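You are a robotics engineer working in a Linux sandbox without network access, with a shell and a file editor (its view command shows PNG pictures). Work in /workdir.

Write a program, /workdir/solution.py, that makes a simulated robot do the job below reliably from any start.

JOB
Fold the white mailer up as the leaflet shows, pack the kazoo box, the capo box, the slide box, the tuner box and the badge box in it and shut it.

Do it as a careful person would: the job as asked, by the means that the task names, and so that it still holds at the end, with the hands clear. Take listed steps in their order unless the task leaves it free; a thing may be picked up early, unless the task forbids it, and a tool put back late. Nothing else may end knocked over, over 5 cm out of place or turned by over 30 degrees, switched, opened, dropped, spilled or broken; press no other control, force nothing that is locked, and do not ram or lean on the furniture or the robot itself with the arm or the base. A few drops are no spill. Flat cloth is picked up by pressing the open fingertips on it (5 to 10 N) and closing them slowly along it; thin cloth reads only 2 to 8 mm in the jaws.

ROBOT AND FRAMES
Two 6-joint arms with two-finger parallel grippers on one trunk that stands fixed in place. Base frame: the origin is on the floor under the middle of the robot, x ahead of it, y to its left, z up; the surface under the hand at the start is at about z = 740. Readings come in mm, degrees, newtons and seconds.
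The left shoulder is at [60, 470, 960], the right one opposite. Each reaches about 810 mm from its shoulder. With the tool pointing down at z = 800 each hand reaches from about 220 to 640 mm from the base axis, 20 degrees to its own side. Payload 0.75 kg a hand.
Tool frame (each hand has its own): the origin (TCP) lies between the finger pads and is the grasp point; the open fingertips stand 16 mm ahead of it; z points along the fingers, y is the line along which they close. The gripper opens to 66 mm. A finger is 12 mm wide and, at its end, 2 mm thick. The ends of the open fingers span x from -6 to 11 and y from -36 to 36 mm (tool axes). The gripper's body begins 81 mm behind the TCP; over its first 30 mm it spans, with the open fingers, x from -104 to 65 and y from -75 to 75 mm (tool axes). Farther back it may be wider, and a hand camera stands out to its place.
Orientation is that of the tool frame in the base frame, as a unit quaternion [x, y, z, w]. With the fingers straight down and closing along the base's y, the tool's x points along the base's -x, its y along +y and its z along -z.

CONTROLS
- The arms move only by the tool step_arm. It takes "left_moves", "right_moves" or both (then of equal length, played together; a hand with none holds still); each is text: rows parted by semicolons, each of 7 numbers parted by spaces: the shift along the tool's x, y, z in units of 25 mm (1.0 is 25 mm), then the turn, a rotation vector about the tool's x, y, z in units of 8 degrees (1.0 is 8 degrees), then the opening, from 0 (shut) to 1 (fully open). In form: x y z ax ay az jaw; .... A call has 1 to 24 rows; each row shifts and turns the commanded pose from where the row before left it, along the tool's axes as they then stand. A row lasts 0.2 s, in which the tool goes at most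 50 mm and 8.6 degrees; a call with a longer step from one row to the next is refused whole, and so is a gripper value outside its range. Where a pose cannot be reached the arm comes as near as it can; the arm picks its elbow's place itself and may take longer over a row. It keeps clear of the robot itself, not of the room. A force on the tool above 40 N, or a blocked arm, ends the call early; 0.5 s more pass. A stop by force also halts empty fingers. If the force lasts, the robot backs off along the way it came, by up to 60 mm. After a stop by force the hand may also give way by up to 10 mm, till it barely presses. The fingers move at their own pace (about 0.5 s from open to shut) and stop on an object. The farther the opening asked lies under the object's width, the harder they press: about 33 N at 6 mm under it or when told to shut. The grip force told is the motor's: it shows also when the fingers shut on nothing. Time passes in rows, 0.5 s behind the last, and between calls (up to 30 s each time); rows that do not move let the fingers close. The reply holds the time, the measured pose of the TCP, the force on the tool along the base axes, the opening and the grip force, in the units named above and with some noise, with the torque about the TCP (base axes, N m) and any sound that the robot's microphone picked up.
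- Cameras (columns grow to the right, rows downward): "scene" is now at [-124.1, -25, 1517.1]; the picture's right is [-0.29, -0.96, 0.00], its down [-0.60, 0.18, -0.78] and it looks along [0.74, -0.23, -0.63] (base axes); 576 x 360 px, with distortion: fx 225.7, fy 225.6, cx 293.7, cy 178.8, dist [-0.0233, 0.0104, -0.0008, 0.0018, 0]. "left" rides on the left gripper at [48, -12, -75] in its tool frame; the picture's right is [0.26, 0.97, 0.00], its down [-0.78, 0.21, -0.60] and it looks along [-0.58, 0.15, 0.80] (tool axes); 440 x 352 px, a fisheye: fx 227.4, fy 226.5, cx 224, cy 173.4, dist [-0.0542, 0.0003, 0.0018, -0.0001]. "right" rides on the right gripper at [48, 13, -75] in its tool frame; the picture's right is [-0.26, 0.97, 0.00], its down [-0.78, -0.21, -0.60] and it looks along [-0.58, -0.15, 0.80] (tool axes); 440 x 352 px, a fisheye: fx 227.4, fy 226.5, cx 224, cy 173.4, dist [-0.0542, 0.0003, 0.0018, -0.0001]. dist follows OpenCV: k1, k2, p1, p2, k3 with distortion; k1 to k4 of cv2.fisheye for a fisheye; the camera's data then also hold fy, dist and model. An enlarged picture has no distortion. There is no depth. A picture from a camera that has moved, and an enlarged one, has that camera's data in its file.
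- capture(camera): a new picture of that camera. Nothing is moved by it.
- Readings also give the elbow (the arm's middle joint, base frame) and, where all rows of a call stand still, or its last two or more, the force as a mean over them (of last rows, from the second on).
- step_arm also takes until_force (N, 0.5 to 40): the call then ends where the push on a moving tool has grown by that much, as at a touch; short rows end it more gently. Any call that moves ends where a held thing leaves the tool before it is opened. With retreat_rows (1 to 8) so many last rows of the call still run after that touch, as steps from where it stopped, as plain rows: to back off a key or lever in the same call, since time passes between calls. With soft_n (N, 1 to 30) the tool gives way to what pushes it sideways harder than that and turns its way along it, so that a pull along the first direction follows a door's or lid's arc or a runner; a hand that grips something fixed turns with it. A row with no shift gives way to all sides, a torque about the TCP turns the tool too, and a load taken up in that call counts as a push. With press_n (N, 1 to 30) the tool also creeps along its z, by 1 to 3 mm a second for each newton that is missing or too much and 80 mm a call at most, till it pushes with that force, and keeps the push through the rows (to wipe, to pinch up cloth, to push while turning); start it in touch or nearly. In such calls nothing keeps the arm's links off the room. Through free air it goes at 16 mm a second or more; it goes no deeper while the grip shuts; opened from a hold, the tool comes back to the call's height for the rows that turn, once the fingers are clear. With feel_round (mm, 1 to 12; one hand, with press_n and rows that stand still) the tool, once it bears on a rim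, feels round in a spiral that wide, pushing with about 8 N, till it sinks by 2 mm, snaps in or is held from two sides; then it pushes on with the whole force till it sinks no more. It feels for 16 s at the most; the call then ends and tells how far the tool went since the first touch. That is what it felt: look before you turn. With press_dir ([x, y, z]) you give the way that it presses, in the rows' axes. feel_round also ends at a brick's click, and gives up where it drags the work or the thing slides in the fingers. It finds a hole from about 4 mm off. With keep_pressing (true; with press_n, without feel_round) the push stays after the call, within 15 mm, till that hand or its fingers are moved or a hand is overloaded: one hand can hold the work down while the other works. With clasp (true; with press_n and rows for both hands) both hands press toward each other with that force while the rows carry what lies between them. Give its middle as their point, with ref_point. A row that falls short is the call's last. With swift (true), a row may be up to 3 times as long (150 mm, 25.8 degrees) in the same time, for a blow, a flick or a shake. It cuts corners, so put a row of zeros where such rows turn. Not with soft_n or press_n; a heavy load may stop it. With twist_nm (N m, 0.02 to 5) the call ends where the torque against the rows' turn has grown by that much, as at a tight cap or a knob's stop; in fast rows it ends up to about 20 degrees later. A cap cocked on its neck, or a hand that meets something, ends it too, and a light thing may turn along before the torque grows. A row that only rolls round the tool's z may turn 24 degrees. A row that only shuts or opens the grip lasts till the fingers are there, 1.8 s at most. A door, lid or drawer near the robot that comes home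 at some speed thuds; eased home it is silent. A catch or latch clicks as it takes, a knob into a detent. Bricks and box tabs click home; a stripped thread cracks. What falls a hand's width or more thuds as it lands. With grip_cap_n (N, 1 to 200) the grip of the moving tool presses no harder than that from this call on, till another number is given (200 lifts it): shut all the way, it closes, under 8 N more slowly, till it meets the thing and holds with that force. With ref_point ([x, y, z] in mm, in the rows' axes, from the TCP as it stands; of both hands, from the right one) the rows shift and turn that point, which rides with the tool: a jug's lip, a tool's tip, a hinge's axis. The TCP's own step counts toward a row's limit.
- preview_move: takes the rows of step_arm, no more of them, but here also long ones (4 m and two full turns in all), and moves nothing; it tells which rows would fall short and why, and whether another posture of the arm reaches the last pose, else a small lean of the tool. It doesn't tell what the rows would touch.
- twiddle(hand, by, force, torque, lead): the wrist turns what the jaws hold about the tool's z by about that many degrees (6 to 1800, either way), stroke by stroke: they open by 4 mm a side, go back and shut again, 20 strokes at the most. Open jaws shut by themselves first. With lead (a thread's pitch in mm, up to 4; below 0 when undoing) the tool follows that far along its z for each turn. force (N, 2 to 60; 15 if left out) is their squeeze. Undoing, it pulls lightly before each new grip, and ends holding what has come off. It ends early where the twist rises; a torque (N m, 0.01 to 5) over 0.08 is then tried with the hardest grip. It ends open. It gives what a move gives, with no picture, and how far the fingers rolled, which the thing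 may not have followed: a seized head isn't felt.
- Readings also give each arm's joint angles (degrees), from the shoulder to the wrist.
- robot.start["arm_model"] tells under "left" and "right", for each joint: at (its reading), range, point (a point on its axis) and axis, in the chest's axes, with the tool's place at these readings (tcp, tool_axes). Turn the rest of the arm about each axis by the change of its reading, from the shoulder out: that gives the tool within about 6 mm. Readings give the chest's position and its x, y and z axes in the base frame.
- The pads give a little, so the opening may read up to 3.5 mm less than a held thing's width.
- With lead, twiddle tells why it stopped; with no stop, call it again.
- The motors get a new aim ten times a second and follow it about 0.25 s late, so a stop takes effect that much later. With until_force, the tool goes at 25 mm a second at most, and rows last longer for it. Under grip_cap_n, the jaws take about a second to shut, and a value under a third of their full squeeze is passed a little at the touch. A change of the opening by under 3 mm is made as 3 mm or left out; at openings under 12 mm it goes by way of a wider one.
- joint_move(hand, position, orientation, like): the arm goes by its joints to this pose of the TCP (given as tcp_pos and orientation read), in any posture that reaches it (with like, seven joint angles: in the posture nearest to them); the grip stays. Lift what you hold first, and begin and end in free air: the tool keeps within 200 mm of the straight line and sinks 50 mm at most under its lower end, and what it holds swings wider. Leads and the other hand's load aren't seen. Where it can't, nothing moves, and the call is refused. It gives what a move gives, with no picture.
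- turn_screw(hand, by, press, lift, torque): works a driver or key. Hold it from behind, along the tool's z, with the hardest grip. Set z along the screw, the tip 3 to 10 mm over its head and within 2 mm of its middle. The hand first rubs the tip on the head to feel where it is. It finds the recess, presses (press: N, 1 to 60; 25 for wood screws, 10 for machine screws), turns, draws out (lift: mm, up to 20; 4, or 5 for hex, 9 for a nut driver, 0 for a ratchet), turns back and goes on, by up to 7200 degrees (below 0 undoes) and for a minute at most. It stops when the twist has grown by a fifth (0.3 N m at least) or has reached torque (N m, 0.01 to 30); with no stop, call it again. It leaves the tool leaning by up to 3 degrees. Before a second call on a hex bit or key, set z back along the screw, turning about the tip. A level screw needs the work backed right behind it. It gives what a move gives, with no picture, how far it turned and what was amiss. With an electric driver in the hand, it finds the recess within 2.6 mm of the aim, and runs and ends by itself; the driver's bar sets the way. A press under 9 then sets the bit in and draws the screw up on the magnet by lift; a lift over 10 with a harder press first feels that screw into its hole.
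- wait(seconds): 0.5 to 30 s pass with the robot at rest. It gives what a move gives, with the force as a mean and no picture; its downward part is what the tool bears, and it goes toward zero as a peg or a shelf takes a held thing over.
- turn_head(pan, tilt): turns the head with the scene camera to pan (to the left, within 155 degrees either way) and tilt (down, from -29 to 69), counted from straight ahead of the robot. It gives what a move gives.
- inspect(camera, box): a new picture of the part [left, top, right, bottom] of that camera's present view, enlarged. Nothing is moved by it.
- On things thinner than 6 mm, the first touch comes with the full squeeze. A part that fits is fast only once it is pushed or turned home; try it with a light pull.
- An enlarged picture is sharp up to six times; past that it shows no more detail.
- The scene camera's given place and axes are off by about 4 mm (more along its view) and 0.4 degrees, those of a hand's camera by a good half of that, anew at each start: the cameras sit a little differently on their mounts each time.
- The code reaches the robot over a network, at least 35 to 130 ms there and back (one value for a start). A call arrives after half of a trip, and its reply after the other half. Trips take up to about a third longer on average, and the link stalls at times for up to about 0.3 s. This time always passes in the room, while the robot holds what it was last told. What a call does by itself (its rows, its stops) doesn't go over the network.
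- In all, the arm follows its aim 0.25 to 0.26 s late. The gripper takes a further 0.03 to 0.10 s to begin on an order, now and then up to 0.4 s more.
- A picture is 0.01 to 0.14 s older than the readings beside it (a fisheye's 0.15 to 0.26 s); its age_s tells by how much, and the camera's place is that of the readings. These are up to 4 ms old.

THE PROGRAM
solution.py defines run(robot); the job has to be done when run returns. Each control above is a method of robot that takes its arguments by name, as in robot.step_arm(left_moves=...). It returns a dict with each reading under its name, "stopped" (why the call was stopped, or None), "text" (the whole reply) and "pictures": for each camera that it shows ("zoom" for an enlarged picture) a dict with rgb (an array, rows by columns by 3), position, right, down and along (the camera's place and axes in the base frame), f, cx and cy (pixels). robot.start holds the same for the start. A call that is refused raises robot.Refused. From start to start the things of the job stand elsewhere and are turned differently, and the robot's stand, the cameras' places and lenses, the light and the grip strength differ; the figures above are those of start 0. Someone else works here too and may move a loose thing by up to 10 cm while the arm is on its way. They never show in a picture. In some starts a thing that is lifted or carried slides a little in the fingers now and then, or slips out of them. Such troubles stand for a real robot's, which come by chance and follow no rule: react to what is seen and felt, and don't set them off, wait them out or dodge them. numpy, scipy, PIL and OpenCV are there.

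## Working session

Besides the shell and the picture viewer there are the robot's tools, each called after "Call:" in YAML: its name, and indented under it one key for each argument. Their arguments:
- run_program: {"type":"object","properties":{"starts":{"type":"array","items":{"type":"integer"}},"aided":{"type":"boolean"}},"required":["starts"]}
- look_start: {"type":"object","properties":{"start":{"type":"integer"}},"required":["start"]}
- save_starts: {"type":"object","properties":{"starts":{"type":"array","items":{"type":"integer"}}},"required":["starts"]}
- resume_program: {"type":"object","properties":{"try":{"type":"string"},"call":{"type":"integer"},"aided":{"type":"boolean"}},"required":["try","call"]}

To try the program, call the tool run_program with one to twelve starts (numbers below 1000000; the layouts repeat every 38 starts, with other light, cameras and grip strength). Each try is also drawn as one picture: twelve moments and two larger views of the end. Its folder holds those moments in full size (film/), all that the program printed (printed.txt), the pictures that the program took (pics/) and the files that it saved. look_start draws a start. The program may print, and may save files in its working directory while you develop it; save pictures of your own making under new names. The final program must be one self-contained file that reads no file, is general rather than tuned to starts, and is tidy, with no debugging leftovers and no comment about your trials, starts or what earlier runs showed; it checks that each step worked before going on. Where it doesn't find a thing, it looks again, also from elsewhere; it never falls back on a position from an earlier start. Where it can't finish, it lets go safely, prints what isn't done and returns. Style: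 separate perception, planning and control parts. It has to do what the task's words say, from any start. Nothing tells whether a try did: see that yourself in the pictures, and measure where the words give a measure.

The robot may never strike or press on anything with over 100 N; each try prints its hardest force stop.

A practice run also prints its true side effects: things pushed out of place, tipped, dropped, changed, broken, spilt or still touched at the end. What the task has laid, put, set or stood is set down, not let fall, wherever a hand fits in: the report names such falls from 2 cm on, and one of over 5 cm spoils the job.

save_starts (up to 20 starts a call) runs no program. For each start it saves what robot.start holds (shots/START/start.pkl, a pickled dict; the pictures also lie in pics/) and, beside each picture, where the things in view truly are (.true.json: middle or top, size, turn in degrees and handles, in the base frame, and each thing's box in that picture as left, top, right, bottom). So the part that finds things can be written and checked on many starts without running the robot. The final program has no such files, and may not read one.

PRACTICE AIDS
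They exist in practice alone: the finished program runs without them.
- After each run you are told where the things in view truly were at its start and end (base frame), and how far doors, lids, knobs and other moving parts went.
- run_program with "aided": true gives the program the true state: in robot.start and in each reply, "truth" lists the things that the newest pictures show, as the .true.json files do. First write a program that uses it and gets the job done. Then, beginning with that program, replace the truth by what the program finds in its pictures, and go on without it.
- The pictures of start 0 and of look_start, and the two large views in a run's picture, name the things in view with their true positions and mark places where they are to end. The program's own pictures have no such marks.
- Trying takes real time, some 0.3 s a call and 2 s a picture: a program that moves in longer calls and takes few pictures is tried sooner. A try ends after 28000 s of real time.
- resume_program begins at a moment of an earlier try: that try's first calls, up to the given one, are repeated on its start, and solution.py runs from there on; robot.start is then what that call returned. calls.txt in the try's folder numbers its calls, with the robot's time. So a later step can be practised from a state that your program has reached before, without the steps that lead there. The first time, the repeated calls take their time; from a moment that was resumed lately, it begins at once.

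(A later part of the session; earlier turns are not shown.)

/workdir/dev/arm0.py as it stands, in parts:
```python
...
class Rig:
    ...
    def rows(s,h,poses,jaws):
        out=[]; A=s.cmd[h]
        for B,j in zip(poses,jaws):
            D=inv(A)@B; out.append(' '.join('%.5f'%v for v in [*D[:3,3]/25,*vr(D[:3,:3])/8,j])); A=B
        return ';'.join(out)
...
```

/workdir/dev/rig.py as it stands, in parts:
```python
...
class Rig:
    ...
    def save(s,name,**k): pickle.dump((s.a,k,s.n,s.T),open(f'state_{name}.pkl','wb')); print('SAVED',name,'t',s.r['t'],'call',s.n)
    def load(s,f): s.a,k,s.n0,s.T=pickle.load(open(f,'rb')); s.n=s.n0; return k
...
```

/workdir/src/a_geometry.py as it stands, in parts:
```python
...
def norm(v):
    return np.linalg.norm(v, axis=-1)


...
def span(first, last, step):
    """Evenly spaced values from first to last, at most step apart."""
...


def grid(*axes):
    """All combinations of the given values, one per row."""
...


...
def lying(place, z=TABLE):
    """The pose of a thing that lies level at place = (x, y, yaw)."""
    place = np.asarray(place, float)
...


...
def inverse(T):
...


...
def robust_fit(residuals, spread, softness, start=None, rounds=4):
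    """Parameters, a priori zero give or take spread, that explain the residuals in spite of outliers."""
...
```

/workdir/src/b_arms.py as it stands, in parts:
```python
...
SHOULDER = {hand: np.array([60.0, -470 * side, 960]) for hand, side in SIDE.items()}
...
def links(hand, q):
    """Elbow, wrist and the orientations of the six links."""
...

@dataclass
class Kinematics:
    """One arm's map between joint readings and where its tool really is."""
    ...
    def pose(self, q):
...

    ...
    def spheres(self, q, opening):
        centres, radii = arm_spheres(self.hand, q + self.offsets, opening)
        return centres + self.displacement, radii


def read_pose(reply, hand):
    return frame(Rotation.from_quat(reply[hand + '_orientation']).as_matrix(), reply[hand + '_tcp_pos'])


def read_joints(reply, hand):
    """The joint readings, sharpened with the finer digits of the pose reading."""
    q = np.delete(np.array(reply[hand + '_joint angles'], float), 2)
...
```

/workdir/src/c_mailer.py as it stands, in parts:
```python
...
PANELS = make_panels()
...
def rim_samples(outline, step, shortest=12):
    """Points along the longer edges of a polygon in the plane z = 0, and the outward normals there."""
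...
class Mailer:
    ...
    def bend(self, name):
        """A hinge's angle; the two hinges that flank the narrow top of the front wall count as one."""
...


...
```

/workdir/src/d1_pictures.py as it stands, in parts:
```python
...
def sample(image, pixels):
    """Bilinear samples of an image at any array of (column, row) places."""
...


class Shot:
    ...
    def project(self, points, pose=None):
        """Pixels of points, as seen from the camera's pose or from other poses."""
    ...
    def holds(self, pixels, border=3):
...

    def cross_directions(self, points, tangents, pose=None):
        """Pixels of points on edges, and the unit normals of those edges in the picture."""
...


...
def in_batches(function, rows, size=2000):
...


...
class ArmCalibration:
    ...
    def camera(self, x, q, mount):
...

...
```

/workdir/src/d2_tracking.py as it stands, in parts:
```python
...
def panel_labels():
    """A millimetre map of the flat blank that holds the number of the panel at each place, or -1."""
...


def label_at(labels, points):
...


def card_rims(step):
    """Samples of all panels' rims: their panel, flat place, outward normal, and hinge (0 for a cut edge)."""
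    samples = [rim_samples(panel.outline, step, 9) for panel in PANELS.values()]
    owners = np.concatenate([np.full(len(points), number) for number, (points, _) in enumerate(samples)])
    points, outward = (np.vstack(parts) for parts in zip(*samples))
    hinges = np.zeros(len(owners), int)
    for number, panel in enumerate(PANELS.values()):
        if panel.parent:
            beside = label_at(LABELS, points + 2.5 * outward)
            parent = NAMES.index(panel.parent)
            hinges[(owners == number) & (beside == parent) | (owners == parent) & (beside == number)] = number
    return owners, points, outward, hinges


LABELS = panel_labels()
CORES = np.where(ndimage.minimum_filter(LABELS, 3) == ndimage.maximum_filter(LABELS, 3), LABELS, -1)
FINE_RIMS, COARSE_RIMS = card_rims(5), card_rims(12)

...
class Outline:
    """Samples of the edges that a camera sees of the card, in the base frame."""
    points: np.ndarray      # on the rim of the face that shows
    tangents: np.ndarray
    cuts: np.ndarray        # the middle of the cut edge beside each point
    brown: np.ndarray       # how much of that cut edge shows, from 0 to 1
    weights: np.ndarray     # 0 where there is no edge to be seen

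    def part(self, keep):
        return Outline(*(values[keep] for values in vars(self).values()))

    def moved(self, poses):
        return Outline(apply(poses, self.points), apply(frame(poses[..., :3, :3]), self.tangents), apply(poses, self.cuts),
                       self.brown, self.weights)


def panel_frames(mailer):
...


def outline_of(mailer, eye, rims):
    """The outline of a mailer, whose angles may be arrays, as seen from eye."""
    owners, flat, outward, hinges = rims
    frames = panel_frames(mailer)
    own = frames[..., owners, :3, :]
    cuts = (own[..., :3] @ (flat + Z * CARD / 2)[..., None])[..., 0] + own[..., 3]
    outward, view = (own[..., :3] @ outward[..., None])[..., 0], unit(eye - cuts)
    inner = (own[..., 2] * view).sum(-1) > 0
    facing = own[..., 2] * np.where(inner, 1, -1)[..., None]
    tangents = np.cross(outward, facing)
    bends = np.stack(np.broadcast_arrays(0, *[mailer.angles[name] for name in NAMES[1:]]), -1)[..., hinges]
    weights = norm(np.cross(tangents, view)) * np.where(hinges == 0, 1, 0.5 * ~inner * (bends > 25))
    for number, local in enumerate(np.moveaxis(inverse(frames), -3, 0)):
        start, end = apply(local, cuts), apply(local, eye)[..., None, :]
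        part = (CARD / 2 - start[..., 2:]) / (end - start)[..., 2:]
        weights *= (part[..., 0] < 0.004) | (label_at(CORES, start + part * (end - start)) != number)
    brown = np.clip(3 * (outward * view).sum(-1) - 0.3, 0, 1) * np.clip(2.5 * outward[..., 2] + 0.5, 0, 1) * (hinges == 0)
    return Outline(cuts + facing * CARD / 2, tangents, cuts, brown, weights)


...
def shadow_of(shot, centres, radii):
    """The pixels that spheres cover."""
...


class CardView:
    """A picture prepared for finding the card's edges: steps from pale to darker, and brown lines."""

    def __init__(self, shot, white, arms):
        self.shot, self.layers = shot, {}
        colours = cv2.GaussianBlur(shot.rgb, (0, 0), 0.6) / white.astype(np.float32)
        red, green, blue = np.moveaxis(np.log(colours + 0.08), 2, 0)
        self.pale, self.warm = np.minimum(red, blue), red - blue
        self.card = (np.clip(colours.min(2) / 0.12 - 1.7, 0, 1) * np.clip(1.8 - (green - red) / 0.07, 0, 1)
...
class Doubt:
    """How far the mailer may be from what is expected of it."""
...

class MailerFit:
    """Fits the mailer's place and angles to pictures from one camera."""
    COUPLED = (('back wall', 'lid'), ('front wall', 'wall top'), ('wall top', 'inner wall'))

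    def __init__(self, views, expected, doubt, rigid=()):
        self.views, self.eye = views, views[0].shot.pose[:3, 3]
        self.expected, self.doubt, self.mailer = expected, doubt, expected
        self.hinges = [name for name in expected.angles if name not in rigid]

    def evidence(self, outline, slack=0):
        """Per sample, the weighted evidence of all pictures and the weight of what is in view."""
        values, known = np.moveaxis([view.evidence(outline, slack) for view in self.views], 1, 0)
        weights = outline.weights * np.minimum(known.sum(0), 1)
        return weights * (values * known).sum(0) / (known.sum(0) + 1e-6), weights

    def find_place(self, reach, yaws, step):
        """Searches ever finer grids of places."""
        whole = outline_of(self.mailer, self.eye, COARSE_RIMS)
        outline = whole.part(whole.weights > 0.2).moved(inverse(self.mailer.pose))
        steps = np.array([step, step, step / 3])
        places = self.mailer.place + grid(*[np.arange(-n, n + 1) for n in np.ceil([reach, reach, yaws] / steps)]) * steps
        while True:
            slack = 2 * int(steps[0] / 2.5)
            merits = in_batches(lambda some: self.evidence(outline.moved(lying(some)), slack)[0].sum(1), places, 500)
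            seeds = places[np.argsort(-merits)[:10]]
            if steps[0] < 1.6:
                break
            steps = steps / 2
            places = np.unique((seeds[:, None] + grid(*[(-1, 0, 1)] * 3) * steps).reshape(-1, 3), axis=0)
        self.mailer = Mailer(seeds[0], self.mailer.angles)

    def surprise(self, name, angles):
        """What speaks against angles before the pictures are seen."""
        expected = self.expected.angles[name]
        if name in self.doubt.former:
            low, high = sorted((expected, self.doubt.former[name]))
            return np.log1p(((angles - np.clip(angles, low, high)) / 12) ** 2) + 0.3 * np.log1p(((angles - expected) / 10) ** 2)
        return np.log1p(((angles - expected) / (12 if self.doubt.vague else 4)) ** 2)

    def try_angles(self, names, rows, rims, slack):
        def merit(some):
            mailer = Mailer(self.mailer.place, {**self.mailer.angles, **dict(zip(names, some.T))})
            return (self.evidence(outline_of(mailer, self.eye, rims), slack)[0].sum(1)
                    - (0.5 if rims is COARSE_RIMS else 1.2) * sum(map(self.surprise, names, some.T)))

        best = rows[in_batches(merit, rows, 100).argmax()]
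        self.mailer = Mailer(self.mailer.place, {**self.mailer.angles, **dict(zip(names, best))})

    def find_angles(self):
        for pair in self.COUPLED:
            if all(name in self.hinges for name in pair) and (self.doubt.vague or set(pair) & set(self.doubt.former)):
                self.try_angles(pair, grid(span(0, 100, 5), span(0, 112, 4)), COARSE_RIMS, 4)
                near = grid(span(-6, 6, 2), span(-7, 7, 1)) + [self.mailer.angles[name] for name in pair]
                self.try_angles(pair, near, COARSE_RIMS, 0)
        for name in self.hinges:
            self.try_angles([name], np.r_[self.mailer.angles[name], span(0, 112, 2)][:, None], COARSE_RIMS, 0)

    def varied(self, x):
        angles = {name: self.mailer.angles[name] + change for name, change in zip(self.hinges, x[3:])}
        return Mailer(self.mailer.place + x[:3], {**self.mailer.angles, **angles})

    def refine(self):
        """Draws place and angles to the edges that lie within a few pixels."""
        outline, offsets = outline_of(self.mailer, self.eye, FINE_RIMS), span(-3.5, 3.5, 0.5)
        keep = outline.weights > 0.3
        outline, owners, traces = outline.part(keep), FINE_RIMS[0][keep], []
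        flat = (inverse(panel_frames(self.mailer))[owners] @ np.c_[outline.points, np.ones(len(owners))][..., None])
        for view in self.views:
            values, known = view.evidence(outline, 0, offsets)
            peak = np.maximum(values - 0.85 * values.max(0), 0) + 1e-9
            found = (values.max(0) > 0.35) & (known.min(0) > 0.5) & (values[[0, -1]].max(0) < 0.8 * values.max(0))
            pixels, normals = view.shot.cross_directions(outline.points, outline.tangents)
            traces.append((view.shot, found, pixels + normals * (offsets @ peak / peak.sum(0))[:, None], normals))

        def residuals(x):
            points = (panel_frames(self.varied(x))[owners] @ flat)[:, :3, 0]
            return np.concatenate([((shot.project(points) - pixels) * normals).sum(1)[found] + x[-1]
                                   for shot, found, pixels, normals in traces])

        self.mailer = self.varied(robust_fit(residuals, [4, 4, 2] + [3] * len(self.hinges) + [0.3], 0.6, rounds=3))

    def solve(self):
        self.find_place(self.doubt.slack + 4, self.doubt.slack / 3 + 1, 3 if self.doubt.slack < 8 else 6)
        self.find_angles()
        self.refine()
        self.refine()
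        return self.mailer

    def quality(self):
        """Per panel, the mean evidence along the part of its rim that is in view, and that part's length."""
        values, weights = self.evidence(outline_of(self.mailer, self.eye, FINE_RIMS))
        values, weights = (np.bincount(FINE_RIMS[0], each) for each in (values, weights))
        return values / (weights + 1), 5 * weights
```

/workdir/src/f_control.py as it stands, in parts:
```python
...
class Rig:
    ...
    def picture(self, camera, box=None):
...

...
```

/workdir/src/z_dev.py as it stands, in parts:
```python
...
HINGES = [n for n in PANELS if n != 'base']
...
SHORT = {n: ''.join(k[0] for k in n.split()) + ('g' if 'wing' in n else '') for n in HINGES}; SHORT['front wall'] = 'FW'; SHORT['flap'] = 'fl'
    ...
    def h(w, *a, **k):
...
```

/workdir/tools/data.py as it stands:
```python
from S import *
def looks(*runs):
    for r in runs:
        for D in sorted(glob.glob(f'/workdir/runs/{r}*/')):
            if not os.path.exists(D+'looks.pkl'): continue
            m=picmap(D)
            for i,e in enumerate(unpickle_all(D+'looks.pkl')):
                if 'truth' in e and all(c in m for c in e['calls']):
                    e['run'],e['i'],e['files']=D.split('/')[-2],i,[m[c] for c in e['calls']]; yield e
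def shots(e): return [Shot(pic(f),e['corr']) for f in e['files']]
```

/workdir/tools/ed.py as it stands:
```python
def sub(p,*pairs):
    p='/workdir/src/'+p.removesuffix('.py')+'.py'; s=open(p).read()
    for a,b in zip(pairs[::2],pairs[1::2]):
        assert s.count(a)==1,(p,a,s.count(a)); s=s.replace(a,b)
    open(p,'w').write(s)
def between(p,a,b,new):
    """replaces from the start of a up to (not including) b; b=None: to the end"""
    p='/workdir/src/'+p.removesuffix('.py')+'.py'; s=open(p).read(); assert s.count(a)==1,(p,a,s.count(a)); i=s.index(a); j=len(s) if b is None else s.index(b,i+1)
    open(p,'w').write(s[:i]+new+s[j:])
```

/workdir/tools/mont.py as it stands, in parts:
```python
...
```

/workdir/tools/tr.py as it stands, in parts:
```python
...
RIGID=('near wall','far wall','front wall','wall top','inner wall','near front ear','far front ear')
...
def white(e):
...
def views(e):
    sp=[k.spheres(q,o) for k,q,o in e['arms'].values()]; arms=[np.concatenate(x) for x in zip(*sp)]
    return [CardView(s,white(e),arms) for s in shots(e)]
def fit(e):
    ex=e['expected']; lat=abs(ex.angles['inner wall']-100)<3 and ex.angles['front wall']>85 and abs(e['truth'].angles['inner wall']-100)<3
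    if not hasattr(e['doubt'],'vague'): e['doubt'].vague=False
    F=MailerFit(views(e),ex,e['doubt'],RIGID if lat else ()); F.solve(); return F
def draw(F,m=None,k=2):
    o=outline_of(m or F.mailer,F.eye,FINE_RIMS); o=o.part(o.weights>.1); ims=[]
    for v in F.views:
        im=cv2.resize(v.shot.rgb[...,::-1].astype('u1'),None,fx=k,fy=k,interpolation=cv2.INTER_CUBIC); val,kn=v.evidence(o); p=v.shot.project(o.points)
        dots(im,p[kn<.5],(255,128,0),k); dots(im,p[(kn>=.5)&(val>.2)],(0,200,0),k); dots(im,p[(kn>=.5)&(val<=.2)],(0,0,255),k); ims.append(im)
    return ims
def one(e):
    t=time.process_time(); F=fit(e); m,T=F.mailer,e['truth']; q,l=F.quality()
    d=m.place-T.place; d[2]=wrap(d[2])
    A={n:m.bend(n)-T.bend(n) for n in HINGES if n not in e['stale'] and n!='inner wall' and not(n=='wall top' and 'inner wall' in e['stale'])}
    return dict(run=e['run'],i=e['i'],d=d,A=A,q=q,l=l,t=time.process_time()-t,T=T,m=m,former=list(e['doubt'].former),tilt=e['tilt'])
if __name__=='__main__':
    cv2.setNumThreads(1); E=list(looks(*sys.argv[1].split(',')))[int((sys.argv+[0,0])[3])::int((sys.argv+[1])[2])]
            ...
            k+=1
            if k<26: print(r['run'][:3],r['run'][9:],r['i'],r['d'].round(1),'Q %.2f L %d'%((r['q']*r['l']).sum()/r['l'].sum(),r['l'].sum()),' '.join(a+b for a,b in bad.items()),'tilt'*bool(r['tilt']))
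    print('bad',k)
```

View /workdir/view/a.png

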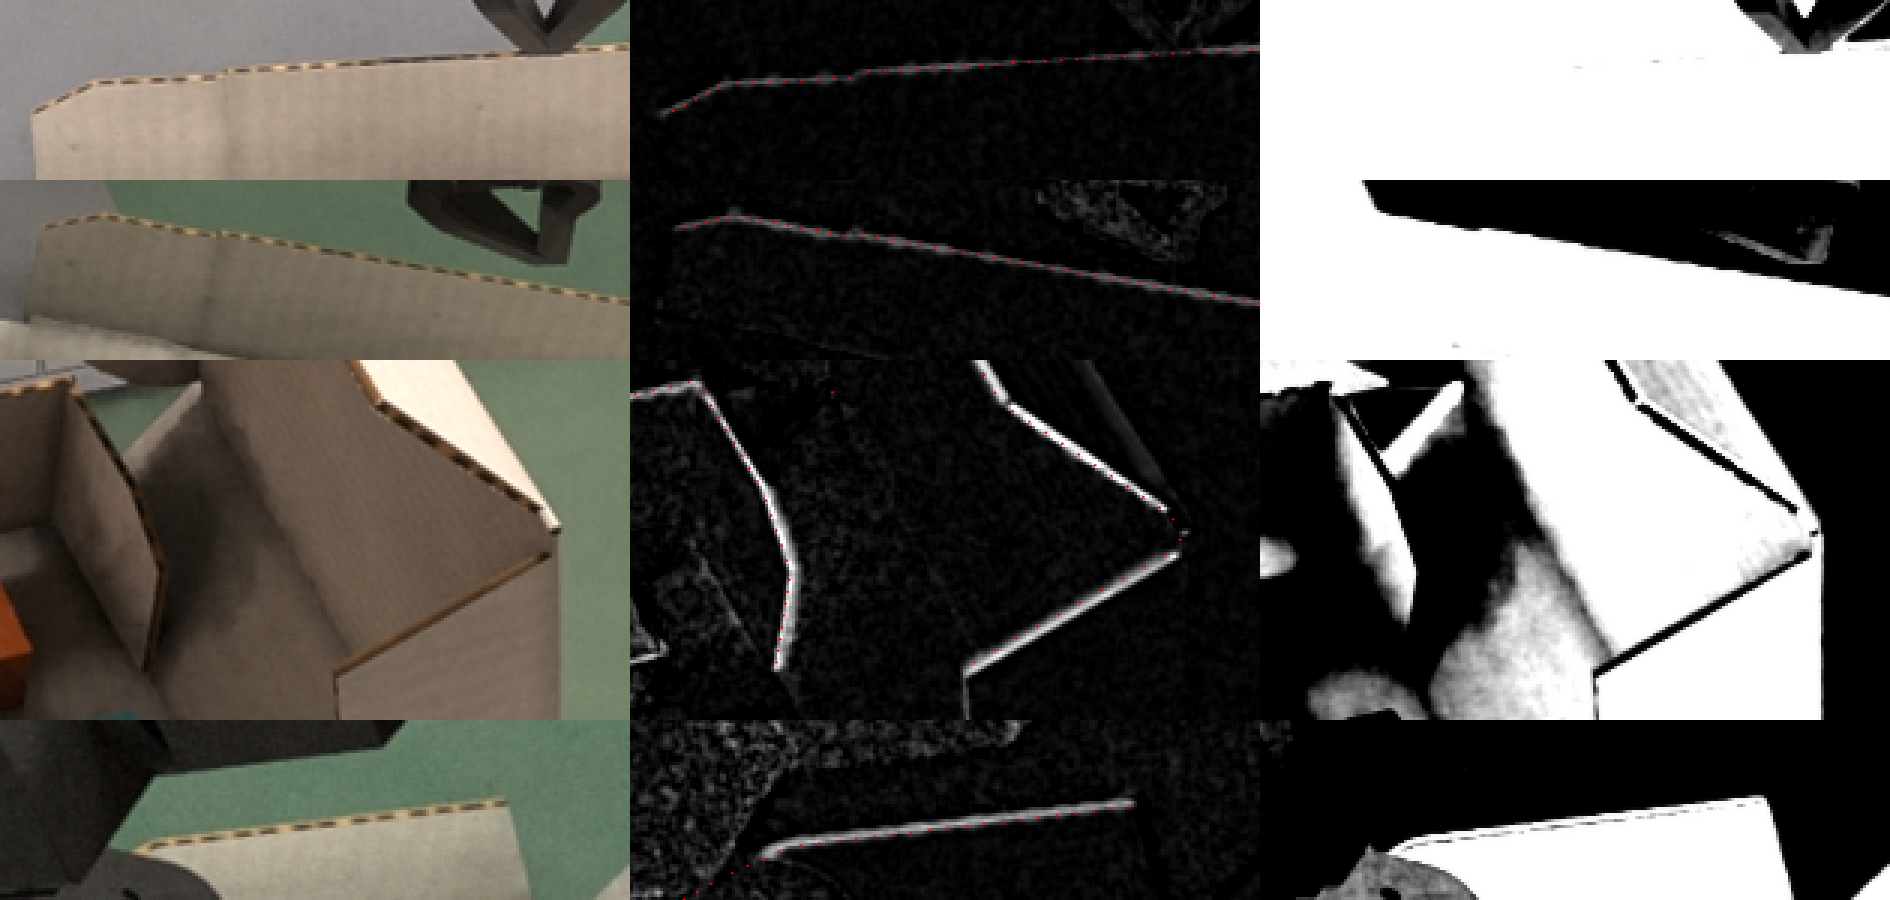

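```bash
cd /workdir/tools; export OMP_NUM_THREADS=1; python3 - <<'E'
from ed import *
between('d2_tracking','def card_rims(step):','LABELS = panel_labels()','''def card_samples(step):
    """Samples of all panels: their panel, flat place, outward normal, and the hinge that they lie on.

    That hinge is 0 for samples on a cut edge and -1 for those within a face.
    """
    rims = [rim_samples(panel.outline, step, 9) for panel in PANELS.values()]
    owners = np.concatenate([np.full(len(points), number) for number, (points, _) in enumerate(rims)])
    points, outward = (np.vstack(parts) for parts in zip(*rims))
    beside, hinges = label_at(LABELS, points + 2.5 * outward), np.zeros(len(owners), int)
    for number, parent in enumerate([NAMES.index(panel.parent) for panel in PANELS.values() if panel.parent], 1):
        hinges[(owners == number) & (beside == parent) | (owners == parent) & (beside == number)] = number
    faces = grid(*[np.arange(low, 400, 7 * step ** 0.5) for low in (-146, -190)], [0])
    faces = faces[label_at(cores(11), faces) > 0]
    return (np.r_[owners, label_at(LABELS, faces)], np.r_[points, faces], np.r_[outward, 0 * faces + X],
            np.r_[hinges, [-1] * len(faces)])


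def cores(size):
    """The map of labels without the panels' borders."""
    return np.where(ndimage.minimum_filter(LABELS, size) == ndimage.maximum_filter(LABELS, size), LABELS, -1)


''')
sub('d2_tracking','CORES = np.where(ndimage.minimum_filter(LABELS, 3) == ndimage.maximum_filter(LABELS, 3), LABELS, -1)\nFINE_RIMS, COARSE_RIMS = card_rims(5), card_rims(12)','CORES, FINE_RIMS, COARSE_RIMS = cores(3), card_samples(5), card_samples(12)',
"    weights: np.ndarray     # 0 where there is no edge to be seen\n","    weights: np.ndarray     # 0 where there is nothing to be seen\n    on_rim: np.ndarray\n",
"self.brown, self.weights)","self.brown, self.weights, self.on_rim)",
"""    weights = norm(np.cross(tangents, view)) * np.where(hinges == 0, 1, 0.5 * ~inner * (bends > 25))
""","""    weights = np.where(hinges < 0, (facing * view).sum(-1),
                       norm(np.cross(tangents, view)) * np.where(hinges == 0, 1, 0.5 * ~inner * (bends > 25)))
""","cuts, brown, weights)","cuts, brown, weights, hinges >= 0)")
between('d2_tracking','class CardView:','@dataclass\nclass Doubt','''def saturated(value, half):
    return value ** 2 / (value ** 2 + half ** 2)


class CardView:
    """A picture prepared for finding the card's edges: steps from card to anything else, and brown lines."""

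    def __init__(self, shot, white, robot):
        self.shot, self.layers = shot, {}
        colours = cv2.GaussianBlur(shot.rgb, (0, 0), 0.6) / white.astype(np.float32)
        red, green, blue = np.moveaxis(np.log(colours + 0.08), 2, 0)
        warm = cv2.morphologyEx(red - blue, cv2.MORPH_OPEN, np.ones((7, 7)))
        self.line = np.maximum(red - blue - warm - 0.03, 0)
        alien = np.clip(np.max([(green - red) / 0.07 - 0.9, np.abs(warm - 0.06) / 0.08 - 2.6, (red - green) / 0.1 - 2], 0), 0, 1)
        dark = (colours.max(2) < 0.45) * shadow_of(shot, *robot)
        free = 1 - cv2.dilate(cv2.morphologyEx(dark, cv2.MORPH_OPEN, np.ones((5, 5))), np.ones((7, 7)))
        self.looks = np.dstack([np.minimum(red, blue), 2.2 * np.clip(warm, -0.2, 0.2), alien, free]).astype(np.float32)

    def layer(self, slack):
        if slack not in self.layers:
            line = cv2.dilate(self.line, np.ones((slack + 1,) * 2))
            self.layers[slack] = [cv2.GaussianBlur(image, (0, 0), 0.4 + slack / 2) for image in (self.looks, line)]
        return self.layers[slack]

    def evidence(self, outline, slack=0, offsets=None):
        """How well each sample meets its edge to within slack pixels, and whether it is in view."""
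        pixels, normals = self.shot.cross_directions(outline.points, outline.tangents)
        cuts = self.shot.project(outline.cuts)
        if offsets is not None:
            pixels, cuts = (values + offsets[:, None, None] * normals for values in (pixels, cuts))
        looks, lines = self.layer(slack)
        face, inside, outside = (sample(looks, pixels + normals * reach) for reach in (-3 - slack, -1.3 - slack, 1.3 + slack))
        change, line = (inside - outside)[..., :2], saturated(sample(lines, cuts), 0.045)
        step = saturated(norm(change) * np.where(change.sum(-1) > 0, 1, 0.45) * (1 - face[..., 2]), 0.17)
        edge = (1 - 0.5 * outline.brown) * (1.4 * step - 0.4) + outline.brown * (1.6 * line - 0.5)
        return (np.where(outline.on_rim, edge - 0.3 * face[..., 2] * (1 - line), -face[..., 2]),
                np.minimum(inside, outside)[..., 3] * self.shot.holds(pixels))


''')
sub('d2_tracking',"keep = outline.weights > 0.3\n","keep = (outline.weights > 0.3) & outline.on_rim\n")
sub('b_arms','''        return centres + self.displacement, radii
''','''        return centres + self.displacement, radii

    def silhouette(self, q, opening):
        """Generous spheres round all that may hide things from the head: the arm and its half of the trunk."""
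        centres, radii = self.spheres(q, opening)
        shoulder = SHOULDER[self.hand]
        trunk, upper_arm = np.linspace(shoulder * [1, 0, 1], shoulder, 10), np.linspace(shoulder, links(self.hand, q)[0], 8)
        return np.vstack([centres, trunk, upper_arm]), np.r_[radii + 16, [95] * 10, [75] * 8]
''')
E
sed -i 's/k.spheres(q,o)/k.silhouette(q,o)/' tr.py; sed -i 's/o=o.part(o.weights>.1)/o=o.part((o.weights>.1)\&o.on_rim)/' tr.py; grep -n "^FOREARM_SPHERES\|^SHOULDER" ../src/b_arms.py; time python3 tr.py 072 6
```

```text
6:SHOULDER = {hand: np.array([60.0, -470 * side, 960]) for hand, side in SIDE.items()}
19:FOREARM_SPHERES = np.linspace(0.2, 1, 5)          # shares of the way from wrist to elbow
63 t 1.2 place med [ 0.45 -0.05 -0.04] p90 [1.37 1.26 0.28] max [24.39 21.99 12.47]
FW 0.0/1.3/2 wt 0.0/9.8/10 bw -2.0/3.4/13 l 1.9/2.6/16 fl -0.3/1.8/4 nw 0.0/1.5/2 nwg -0.6/2.2/24 nfe 0.0/3.5/69 nbe -0.1/1.5/33 fw 0.0/1.8/26 fwg -2.2/4.1/6 ffe 0.0/2.4/9 fbe -0.1/0.8/2
072 0 24 [ 24.4 -22.  -12.5] Q -0.20 L 1524 bw-0>105(-0.3,43) nfe73>4(-0.2,25) nbe62>75(1.1,39)* fw80>105(-0.3,208) 
072 0 36 [0.  0.2 0. ] Q 0.51 L 1819 ffe99>90(-0.0,0)* 
072 0 84 [1.3 0.6 0.3] Q 0.32 L 1943 wt179>187(0.2,16) nwg90>114(0.2,206) 
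072 0 96 [ 1.5  0.2 -0. ] Q 0.36 L 1950 wt179>188(0.3,159) bw13>0(0.0,96) l45>61(0.0,190) 
072 0 102 [-0.1 -0.1  0.2] Q 0.50 L 2520 wt179>173(0.3,53) 
072 11 86 [-0.7 -0.9 -0.1] Q 0.51 L 2368 wt179>173(0.5,61) 
072 11 98 [ 0.9 -0.8 -0.1] Q 0.43 L 1999 wt179>188(0.4,165) nbe88>55(-0.3,24) 
072 11 104 [-0.1 -1.1 -0.1] Q 0.51 L 2396 wt179>173(0.4,61) 
072 21 74 [ 0.9 -0.5 -0.1] Q 0.45 L 2167 fwg89>83(0.5,48) 
072 21 80 [ 1.7 -0.  -0.1] Q 0.43 L 1456 wt179>188(0.4,167) 
072 21 86 [ 0.4 -0.1 -0. ] Q 0.50 L 2372 wt179>189(0.1,21) 
072 21 98 [ 0.7 -0.4 -0. ] Q 0.50 L 2396 wt179>189(0.2,20) 
072 21 110 [ 0.6 -0.1  0.1] Q 0.50 L 2457 wt179>189(0.1,24) 
072 6 9 [-1.2  1.3  0.3] Q 0.35 L 2019 nw0>63(0.0,0) 
bad 14
real	0m37.869s
user	1m13.850s
sys	0m0.985s
```

```bash
cd /workdir/tools; export OMP_NUM_THREADS=1; python3 - <<'E'
from ed import *
between('d2_tracking','class MailerFit:',None,'''class MailerFit:
    """Fits the mailer's place and angles to pictures from one camera."""
    COUPLED = (('back wall', 'lid'), ('front wall', 'wall top'), ('wall top', 'inner wall'))

    def __init__(self, expected, doubt, rigid=()):
        self.expected, self.doubt, self.mailer = expected, doubt, expected
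        self.hinges = [name for name in expected.angles if name not in rigid]
        self.views = []

    def outline(self, samples, **changes):
        mailer = Mailer(self.mailer.place, {**self.mailer.angles, **changes})
        return outline_of(mailer, self.views[0].shot.pose[:3, 3], samples)

    def evidence(self, outline, slack=0):
        """Per sample, the weighted evidence of all pictures and the weight of what is in view."""
        values, known = np.moveaxis([view.evidence(outline, slack) for view in self.views], 1, 0)
        weights = outline.weights * np.minimum(known.sum(0), 1)
        return weights * (values * known).sum(0) / (known.sum(0) + 1e-6), weights

    def find_place(self, reach, yaws, step):
        """Searches ever finer grids of places."""
        whole = self.outline(COARSE_RIMS)
        outline = whole.part(whole.weights > 0.2).moved(inverse(self.mailer.pose))
        steps = np.array([step, step, step / 3])
        places = self.mailer.place + grid(*[np.arange(-n, n + 1) for n in np.ceil([reach, reach, yaws] / steps)]) * steps
        scale = self.views[0].shot.picture['f'] / norm(self.mailer.pose[:3, 3] - self.views[0].shot.pose[:3, 3])
        while True:
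            slack = 2 * int(steps[0] * scale / 3)
            merits = in_batches(lambda some: self.evidence(outline.moved(lying(some)), slack)[0].sum(1), places, 500)
            seeds = places[np.argsort(-merits)[:int(3 * steps[0])]]
            if steps[0] < 1.6:
                break
            steps = steps / 2
            places = np.unique((seeds[:, None] + grid(*[(-1, 0, 1)] * 3) * steps).reshape(-1, 3), axis=0)
        self.mailer = Mailer(seeds[0], self.mailer.angles)

    def surprise(self, name, angles):
        """What speaks against angles before the pictures are seen."""
        expected = self.expected.angles[name]
        if name in self.doubt.former:
            low, high = sorted((expected, self.doubt.former[name]))
            return np.log1p(((angles - np.clip(angles, low, high)) / 12) ** 2) / 2 + np.log1p(((angles - expected) / 10) ** 2) / 6
        return np.log1p(((angles - expected) / (10 if self.doubt.vague else 3)) ** 2) / 2

    def try_angles(self, names, rows, slack=0):
        """Takes the best row of angles. A hinge that was left alone moves only for edges that are seen."""
        leniency = 1 if set(names) & set(self.doubt.former) else 0.4

        def merit(some):
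            values = self.evidence(self.outline(COARSE_RIMS, **dict(zip(names, some.T))), slack)[0]
            return np.maximum(values, leniency * values).sum(1) - sum(map(self.surprise, names, some.T))

        best = rows[in_batches(merit, rows, 100).argmax()]
        self.mailer = Mailer(self.mailer.place, {**self.mailer.angles, **dict(zip(names, best))})

    def find_angles(self):
        for pair in self.COUPLED:
            fits = self.support()[0][NAMES.index(pair[1])] > 0.25
            if set(pair) <= set(self.hinges) and (set(pair) & set(self.doubt.former) or not fits):
                before = [[self.mailer.angles[name] for name in pair]]
                self.try_angles(pair, np.vstack([before, grid(span(0, 100, 5), span(0, 112, 4))]), 4)
                near = grid(span(-6, 6, 2), span(-7, 7, 1)) + [self.mailer.angles[name] for name in pair]
                self.try_angles(pair, np.vstack([before, near]))
        for name in sorted(self.hinges, key=lambda name: name not in self.doubt.former):
            self.try_angles([name], np.r_[self.mailer.angles[name], span(0, 112, 2)][:, None])

    def varied(self, x):
        angles = {name: self.mailer.angles[name] + change for name, change in zip(self.hinges, x[3:])}
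        return Mailer(self.mailer.place + x[:3], {**self.mailer.angles, **angles})

    def refine(self):
        """Draws place and angles to the edges that lie within a few pixels."""
        outline, offsets = self.outline(FINE_RIMS), span(-3.5, 3.5, 0.5)
        keep = (outline.weights > 0.3) & outline.on_rim
        outline, owners, traces = outline.part(keep), FINE_RIMS[0][keep], []
        flat = inverse(panel_frames(self.mailer))[owners] @ np.c_[outline.points, np.ones(len(owners))][..., None]
        for view in self.views:
            values, known = view.evidence(outline, 0, offsets)
            peak = np.maximum(values - 0.85 * values.max(0), 0) + 1e-9
            found = (values.max(0) > 0.35) & (known.min(0) > 0.5) & (values[[0, -1]].max(0) < 0.8 * values.max(0))
            pixels, normals = view.shot.cross_directions(outline.points, outline.tangents)
            traces.append((view.shot, found, pixels + normals * (offsets @ peak / peak.sum(0))[:, None], normals))

        def residuals(x):
            points = (panel_frames(self.varied(x))[owners] @ flat)[:, :3, 0]
            return np.concatenate([((shot.project(points) - pixels) * normals).sum(1)[found]
                                   for shot, found, pixels, normals in traces])

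        self.mailer = self.varied(robust_fit(residuals, [4, 4, 2] + [2] * len(self.hinges), 0.6, rounds=3))

    def solve(self, views):
        self.views = views
        self.find_place(self.doubt.slack + 4, self.doubt.slack / 3 + 1, 3 if self.doubt.slack < 8 else 6)
        self.find_angles()
        self.refine()
        self.refine()

    def search(self, view):
        """Looks for the expected shape far and wide."""
        self.views, self.mailer = [view], self.expected
        self.find_place(132, 36, 12)

    def support(self):
        """Per panel: the mean evidence along its rim, and how many mm of the rim are in view and face the camera."""
        outline = self.outline(FINE_RIMS)
        values, seen, facing = (5 * np.bincount(FINE_RIMS[0], each * outline.on_rim)
                                for each in (*self.evidence(outline), outline.weights))
        return values / (seen + 5), seen, facing

    def found(self):
        fit, seen, _ = self.support()
        return fit @ seen > max(0.25 * seen.sum(), 150)

    def clear(self):
        """Whether the panels that have been worked on are well in view."""
        fit, seen, facing = self.support()
        return all(facing[i] < 40 or seen[i] > 0.45 * facing[i] and fit[i] > 0.1 for i in map(NAMES.index, self.doubt.former))
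''')
E
python3 - <<'E'
s=open('tr.py').read()
s=s.replace("lat=abs(ex.angles['inner wall']-100)<3 and ex.angles['front wall']>85 and abs(e['truth'].angles['inner wall']-100)<3","lat=ex.bend('wall top')>176 and ex.angles['front wall']>85 and e['truth'].bend('wall top')>176")
s=s.replace("F=MailerFit(views(e),ex,e['doubt'],RIGID if lat else ()); F.solve(); return F","""V=views(e); F=MailerFit(ex,e['doubt'],RIGID if lat else ()); F.solve(V); F.wide=not F.found()
    if F.wide: F.search(V[0]); F.solve(V)
    return F""")
s=s.replace("F.eye","F.views[0].shot.pose[:3,3]").replace("q,l=F.quality()","q,l,_=F.support()").replace("tilt=e['tilt'])","tilt=e['tilt'],flags='W'*F.wide+'L'*(not F.found())+'U'*(not F.clear()))").replace("'tilt'*bool(r['tilt']))","'tilt'*bool(r['tilt']),r['flags'])")
s=s.replace("print('bad',k)","print('bad',k,'flags',' '.join(r['run'][9:]+':%d'%r['i']+r['flags'] for r in R if r['flags']))")
open('tr.py','w').write(s)
E
cat > t18.py <<'E'
from S import *
R=pickle.load(open('tr.pkl','rb')); B=[-5,3,15,30,45,60,80,100,200]
for n in HINGES:
    v=np.array([(r['T'].bend(n),r['A'][n]) for r in R if n in r['A']])
    if len(v): print(SHORT[n].ljust(4),' '.join('%d-:%+.1f±%.1f(%d)'%(a,np.median(x),np.percentile(abs(x-np.median(x)),85),len(x)) for a,b in zip(B,B[1:]) for x in [v[(v[:,0]>=a)&(v[:,0]<b),1]] if len(x)>1))
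print(np.percentile([(r['q']*r['l']).sum()/r['l'].sum() for r in R],[0,1,3,10,50]).round(2).tolist())
E
time python3 tr.py 072 1; python3 t18.py
```

```text
377 t 1.7 place med [ 0.38 -0.   -0.01] p90 [1.16 1.02 0.25] max [3.17 2.47 0.6 ]
FW 0.0/0.0/3 wt 0.0/0.9/6 bw -2.1/2.9/4 l 1.6/2.6/4 fl -0.1/1.7/5 nw 0.0/0.6/4 nwg 0.1/2.4/23 nfe 0.0/0.5/4 nbe -0.2/1.0/75 fw 0.0/2.7/21 fwg -3.1/4.5/52 ffe 0.0/0.7/43 fbe -0.4/1.2/2
072 0 8 [ 0.8  0.6 -0. ] Q 0.71 L 1685 l0>6(-0.0,17)  
072 0 16 [ 1.3 -0.1  0.2] Q 0.64 L 1909 fw64>55(0.5,178)*  
072 0 35 [ 0.8  1.3 -0.1] Q 0.71 L 1189 wt60>66(-0.0,0)  
072 0 36 [-0.   0.2 -0. ] Q 0.74 L 1240 ffe99>90(0.1,1)*  U
072 0 37 [ 0.4 -0.1 -0.2] Q 0.54 L 1802 ffe90>99(-0.4,59)  U
072 0 49 [ 0.7  1.2 -0.1] Q 0.66 L 2100 fwg25>34(0.8,216)*  
072 0 51 [ 0.7  0.6 -0.2] Q 0.64 L 2087 fwg65>54(0.6,217)*  
072 0 76 [0.7 0.7 0.2] Q 0.42 L 1332 fwg88>36(0.4,96)  U
072 0 80 [3.1 0.2 0.4] Q 0.37 L 1236   
072 0 81 [ 3.2 -0.3  0.5] Q 0.37 L 1530   
072 0 84 [1.2 0.6 0.4] Q 0.44 L 1265 fl50>45(0.2,183) nwg90>113(0.3,177)  U
072 0 86 [1.6 0.2 0.4] Q 0.43 L 1505 nwg90>112(0.4,187)  
072 0 87 [1.6 0.1 0.4] Q 0.43 L 1499 nwg90>112(0.4,187)  
072 11 6 [ 0.3 -0.1 -0.1] Q 0.65 L 1662 fw35>42(0.7,183)*  
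072 11 7 [-0.4  0.9  0. ] Q 0.63 L 1638 fw60>46(0.6,183)*  
072 11 9 [-1.6 -0.4  0.1] Q 0.65 L 1990 wt-0>-6(0.0,0)  
072 11 13 [-1.5 -1.6 -0.3] Q 0.73 L 1607 wt-0>-7(0.0,0)  
072 11 24 [ 0.  -0.1 -0.6] Q 0.55 L 1729 nbe67>2(0.1,124)  
072 11 26 [-0.  -1.7  0. ] Q 0.63 L 1608 FW0>-5(0.2,109) wt-0>5(0.0,0)  
072 11 27 [ 0.3 -2.  -0.2] Q 0.71 L 1902 wt0>-10(0.0,0)  
072 11 30 [ 0.4 -1.8 -0.2] Q 0.77 L 1709 FW-0>-5(0.1,88)  
072 11 33 [-0.5 -1.1 -0.3] Q 0.74 L 1655 nbe66>2(0.2,104)  
072 11 35 [-0.  -1.5 -0.3] Q 0.70 L 1304 ffe113>90(-0.5,14)*  U
072 11 36 [-2.1 -0.9 -0.2] Q 0.46 L 1892 ffe90>113(-0.4,77)  U
072 11 75 [ 0.8 -0.1  0. ] Q 0.43 L 1356 fwg88>35(0.4,100)  U
bad 40 flags 0:24W 0:36U 0:37U 0:76U 0:77U 0:84U 0:89U 11:23W 11:34U 11:35U 11:36U 11:75U 11:78U 11:79U 21:6W 21:10U 21:16W 21:28U 21:29U 21:30U 21:74U 6:18U
FW   -5-:-0.1±3.4(106) 45-:+0.1±2.9(3) 80-:+0.0±0.0(109)
wt   -5-:-0.6±3.9(75) 3-:+2.8±0.8(3) 15-:+1.1±3.8(5) 60-:-3.0±2.0(2) 100-:+0.0±0.0(113)
bw   -5-:-0.4±2.1(197) 3-:-2.2±0.7(61) 15-:-1.9±1.2(33) 30-:-2.5±1.1(11) 45-:-0.4±1.9(10) 80-:+0.2±0.4(6)
l    -5-:+1.2±2.1(117) 30-:+2.4±1.1(18) 45-:+1.3±1.0(47) 60-:+0.9±0.7(7) 80-:-0.0±1.1(3)
fl   -5-:+0.3±1.3(61) 15-:-2.3±1.3(3) 30-:-0.0±0.7(13) 45-:-0.2±0.5(42) 60-:-0.0±1.0(57)
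nw   -5-:-0.6±1.1(23) 3-:-2.1±2.1(10) 15-:-1.6±0.0(2) 30-:-0.6±0.6(3) 45-:+0.3±0.5(3) 60-:+0.2±0.5(61) 80-:+0.0±0.2(161)
nwg  -5-:-1.7±2.3(70) 3-:-5.3±1.0(6) 15-:-2.8±0.4(3) 30-:-1.8±0.2(2) 45-:-1.9±0.9(2) 80-:+0.1±0.9(149)
nfe  -5-:-0.3±0.7(38) 60-:-0.1±0.8(39) 80-:+0.0±0.0(113)
nbe  -5-:+0.2±2.5(60) 60-:-0.4±1.0(106) 80-:-0.0±0.6(150)
fw   -5-:+1.8±0.3(13) 3-:+2.3±1.1(5) 15-:+2.8±5.3(7) 30-:+4.3±1.8(3) 45-:-12.8±2.2(3) 60-:-1.3±1.4(73) 80-:+0.0±0.1(123)
fwg  -5-:+0.8±1.2(66) 15-:+4.7±3.7(3) 30-:-2.9±7.2(3) 60-:-5.7±4.7(3) 80-:-3.1±1.8(96)
ffe  -5-:-0.0±1.3(49) 60-:-0.2±2.1(23) 80-:+0.0±0.0(98) 100-:-33.0±10.1(2)
fbe  -5-:+1.1±2.6(49) 60-:-0.4±0.8(107) 80-:-0.3±0.3(30)
[0.37, 0.42, 0.44, 0.59, 0.69]
real	5m19.774s
user	10m21.365s
sys	0m8.007s
```

```bash
cd /workdir/tools; export OMP_NUM_THREADS=1; cat > t19.py <<'E'
from tr import *
def tr(e):
    if e['stale'] and set(e['stale'])&set(e['doubt'].former) or e['tilt']: return []
    F=MailerFit(e['truth'],Doubt(),HINGES); F.views=views(e); F.refine()
    o=F.outline(FINE_RIMS); keep=(o.weights>.3)&o.on_rim&~np.isin(FINE_RIMS[0],[NAMES.index(n) for n in e['stale']]); o=o.part(keep); off=span(-4.5,4.5,.5); out=[]
    for v in F.views:
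        val,kn=v.evidence(o,0,off); peak=np.maximum(val-.85*val.max(0),0)+1e-9; f=(val.max(0)>.35)&(kn.min(0)>.5)&(val[[0,-1]].max(0)<.8*val.max(0))
        r=off@peak/peak.sum(0)*norm(o.points-v.shot.pose[:3,3])/v.shot.picture['f']
        own=FINE_RIMS[0][keep]; n=FINE_RIMS[2][keep]; h=FINE_RIMS[3][keep]
        for i in np.flatnonzero(f): out.append((int(e['run'].split('start')[1]),own[i],round(n[i,0]),round(n[i,1]),h[i]>0,o.brown[i]>.5,e['truth'].angles.get(NAMES[own[i]],0),e['truth'].angles['back wall'],r[i]))
    return out
if __name__=='__main__':
    cv2.setNumThreads(1); E=[e for e in looks('072','069','063') if e['i']<76]
    with mp.Pool(2) as P: A=np.array(sum(P.map(tr,E,4),[]))
    np.save('res.npy',A)
E
python3 t19.py; cat > t20.py <<'E'
from S import *
A=np.load('res.npy'); runs=np.unique(A[:,0]); print(runs)
K=np.c_[A[:,1:6],np.digitize(A[:,6],[4,50]),A[:,7]>10]
for k in np.unique(K,axis=0):
    m=(K==k).all(1)
    if m.sum()>500: print(SHORT.get(NAMES[int(k[0])],'base').ljust(4),'n%+d%+d'%tuple(k[1:3]),'fold' if k[3] else 'brown' if k[4] else 'step',['flat','mid','up'][int(k[5])],'bw'*int(k[6]),' '.join('%+.1f'%np.median(A[m&(A[:,0]==r),8]) if (m&(A[:,0]==r)).sum()>20 else '   .' for r in runs))
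E
python3 t20.py
```

```text
[ 0.  6.  7. 11. 21. 24.]
base n-1+0 step flat  -0.6 -1.0    . -1.1 -1.3 -0.5
FW   n-1+0 step flat  +0.6 -0.3    . +0.2 +0.6 +0.5
FW   n+0+1 fold up  -0.1    .    . +0.1 +0.3 +0.2
FW   n+0+1 fold up bw -0.1    .    . +0.1 +0.3 +0.0
FW   n+1+0 step flat  +0.8 +0.8 +0.2 +1.8 +1.9 +2.2
wt   n+0-1 fold up  +0.8    .    . +0.1 +0.7 +0.5
wt   n+0-1 fold up bw +0.8    .    . +0.0 +0.8 +0.8
wt   n+0+1 fold up  +1.1    .    . +1.4 +1.4 +1.4
wt   n+0+1 fold up bw +1.0    .    . +1.3 +1.3 +1.3
iw   n-1+0 step flat  +0.8 +0.9 +2.0 +0.7 +1.1 +0.4
iw   n+0-1 step flat  +0.8 +0.4 +0.7 +0.1 +0.7 +1.1
iw   n+0-1 brown flat  +0.6    .    . +1.0 +1.5 +1.4
iw   n+1+0 step flat  +1.3 +1.4 +0.2 +1.5 +1.3    .
iw   n+1+0 brown flat  +1.9 +0.4 +0.3 +1.7 +1.7 +1.4
bw   n-1+0 step flat  +0.6 -0.3 +0.0 +0.1 +0.1 +0.8
bw   n+0+1 step flat  +1.0 +1.4 +2.7 +1.2 +1.2 +1.0
bw   n+1+0 step flat  +0.6 +1.2 +0.9 +1.2 +1.3 +0.6
bw   n+1+0 step mid bw +0.5    .    . +1.4 +1.2 +0.8
fl   n-1+0 step flat  +1.5 +0.1 +0.3 +0.6 +0.2 +1.8
fl   n+0+1 step flat  +0.1 +0.3 +1.7 +0.7 +0.1 +0.9
fl   n+0+1 brown up bw -0.8    .    . +0.1 -0.4 -0.2
fl   n+1+0 step flat  +0.4    .    . +1.9 +2.3 +0.5
nw   n-1+0 fold up  -0.1    .    . +0.0 -0.1 -0.1
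nw   n-1+0 fold up bw -0.4    .    . -0.2 -0.2 -0.1
nw   n+1+0 step flat  +0.5 +0.6 +0.7 +1.3 +1.4 +0.2
nw   n+1+0 brown up  +0.5    .    . +0.1 +0.1 +0.5
nw   n+1+0 brown up bw +0.9    .    . +0.8 +1.0 +0.7
nwg  n-1+0 fold up  +0.3    .    . +1.1 +1.1 +0.3
nwg  n-1+0 fold up bw +0.4    .    . +1.2 +0.8 +0.4
nwg  n+0+1 step flat  +1.1 +1.0    . +1.1 +1.0 +1.3
nwg  n+1-1 brown flat  +0.6 +1.0    . +1.1 +1.5 -0.2
nwg  n+1-1 brown up  -0.3    .    . -1.3 -0.9 -0.3
nwg  n+1+0 step flat  +0.8 +2.3    . +2.4 +2.2 +0.4
nwg  n+1+0 brown flat  +0.4 +1.2    . +2.0 +1.6 -0.3
nwg  n+1+0 brown up  -0.1    .    . -0.8 -0.8 +0.0
nwg  n+1+0 brown up bw -0.1    .    . -1.3 -0.7 -0.1
nfe  n-1+0 step flat  +0.3 +0.4 +0.2 -0.6 -0.1 +0.1
nfe  n+1+0 brown flat  +0.5 +0.4 +0.3 +1.3 +0.2 +0.4
nfe  n+1+0 brown up  -0.5    .    . +0.6 -0.1 -0.0
nbe  n-1+0 step flat  +0.2 +0.1 -0.1 +0.4 -0.2 +0.3
nbe  n+0+1 step flat  +1.0 +1.0    . +1.5 +1.0 +1.1
nbe  n+0+1 step up  -2.3    .    . -0.8 -0.3 -2.4
nbe  n+1+0 step flat  +0.9 +2.0    . +1.7    . +0.9
nbe  n+1+0 brown flat  +0.5    .    . +0.4 +0.2 +0.5
nbe  n+1+0 brown up  +0.3    .    . +0.2 +0.4 +0.2
nbe  n+1+0 brown up bw -0.1    .    . +0.3 +0.4 -0.2
fw   n-1+0 step flat  +0.9 +0.3 +0.9 +0.5 +0.7 +0.8
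fw   n-1+0 step mid  +0.8 +0.3    . +0.4 +0.7 +1.0
fw   n-1+0 brown up  +0.2 +1.0    . +0.0 +0.3 +0.2
fw   n-1+0 brown up bw -0.6    .    . -0.2 +0.1 -0.1
fwg  n-1-1 step flat  +1.4 +0.4 -0.2 +0.0 +0.4 +1.8
fwg  n-1-1 brown up  +0.8    .    . +0.2 +0.8 +1.1
fwg  n-1+0 step flat  +1.4 +0.4 +0.4 +0.6 +0.4 +2.0
fwg  n-1+0 brown up  +0.9    .    . +0.3 +0.5 +1.3
fwg  n+0+1 step flat  +0.6 +0.5 +1.3 +1.3 +0.1 +0.8
ffe  n-1+0 step flat  +0.8 +0.4    . +0.4 +0.8 +0.3
ffe  n+0-1 step flat  +1.3 +0.8    . +0.6 +0.7 +2.1
ffe  n+1+0 step flat  -0.2 +0.0    . -0.0 -0.2 +0.3
fbe  n-1+0 step flat  +1.3 +1.0 +0.8 +0.6 +0.9 +1.4
fbe  n-1+0 brown flat  +1.0 +0.5    . +0.5 +0.4 +1.6
fbe  n-1+0 brown up  +0.0    .    . +0.4 +0.2 +0.0
fbe  n+0+1 step flat  +0.4 +1.5 +2.5 +2.2 +1.9 -0.0
fbe  n+0+1 brown up  +0.1    .    . +0.5 +0.3 -0.0
fbe  n+1+0 step flat  -0.5 +0.5 +0.0 +0.5 +0.4 -0.4
fbe  n+1+0 step up  +0.0    .    . -0.1 +0.0 -0.1
```

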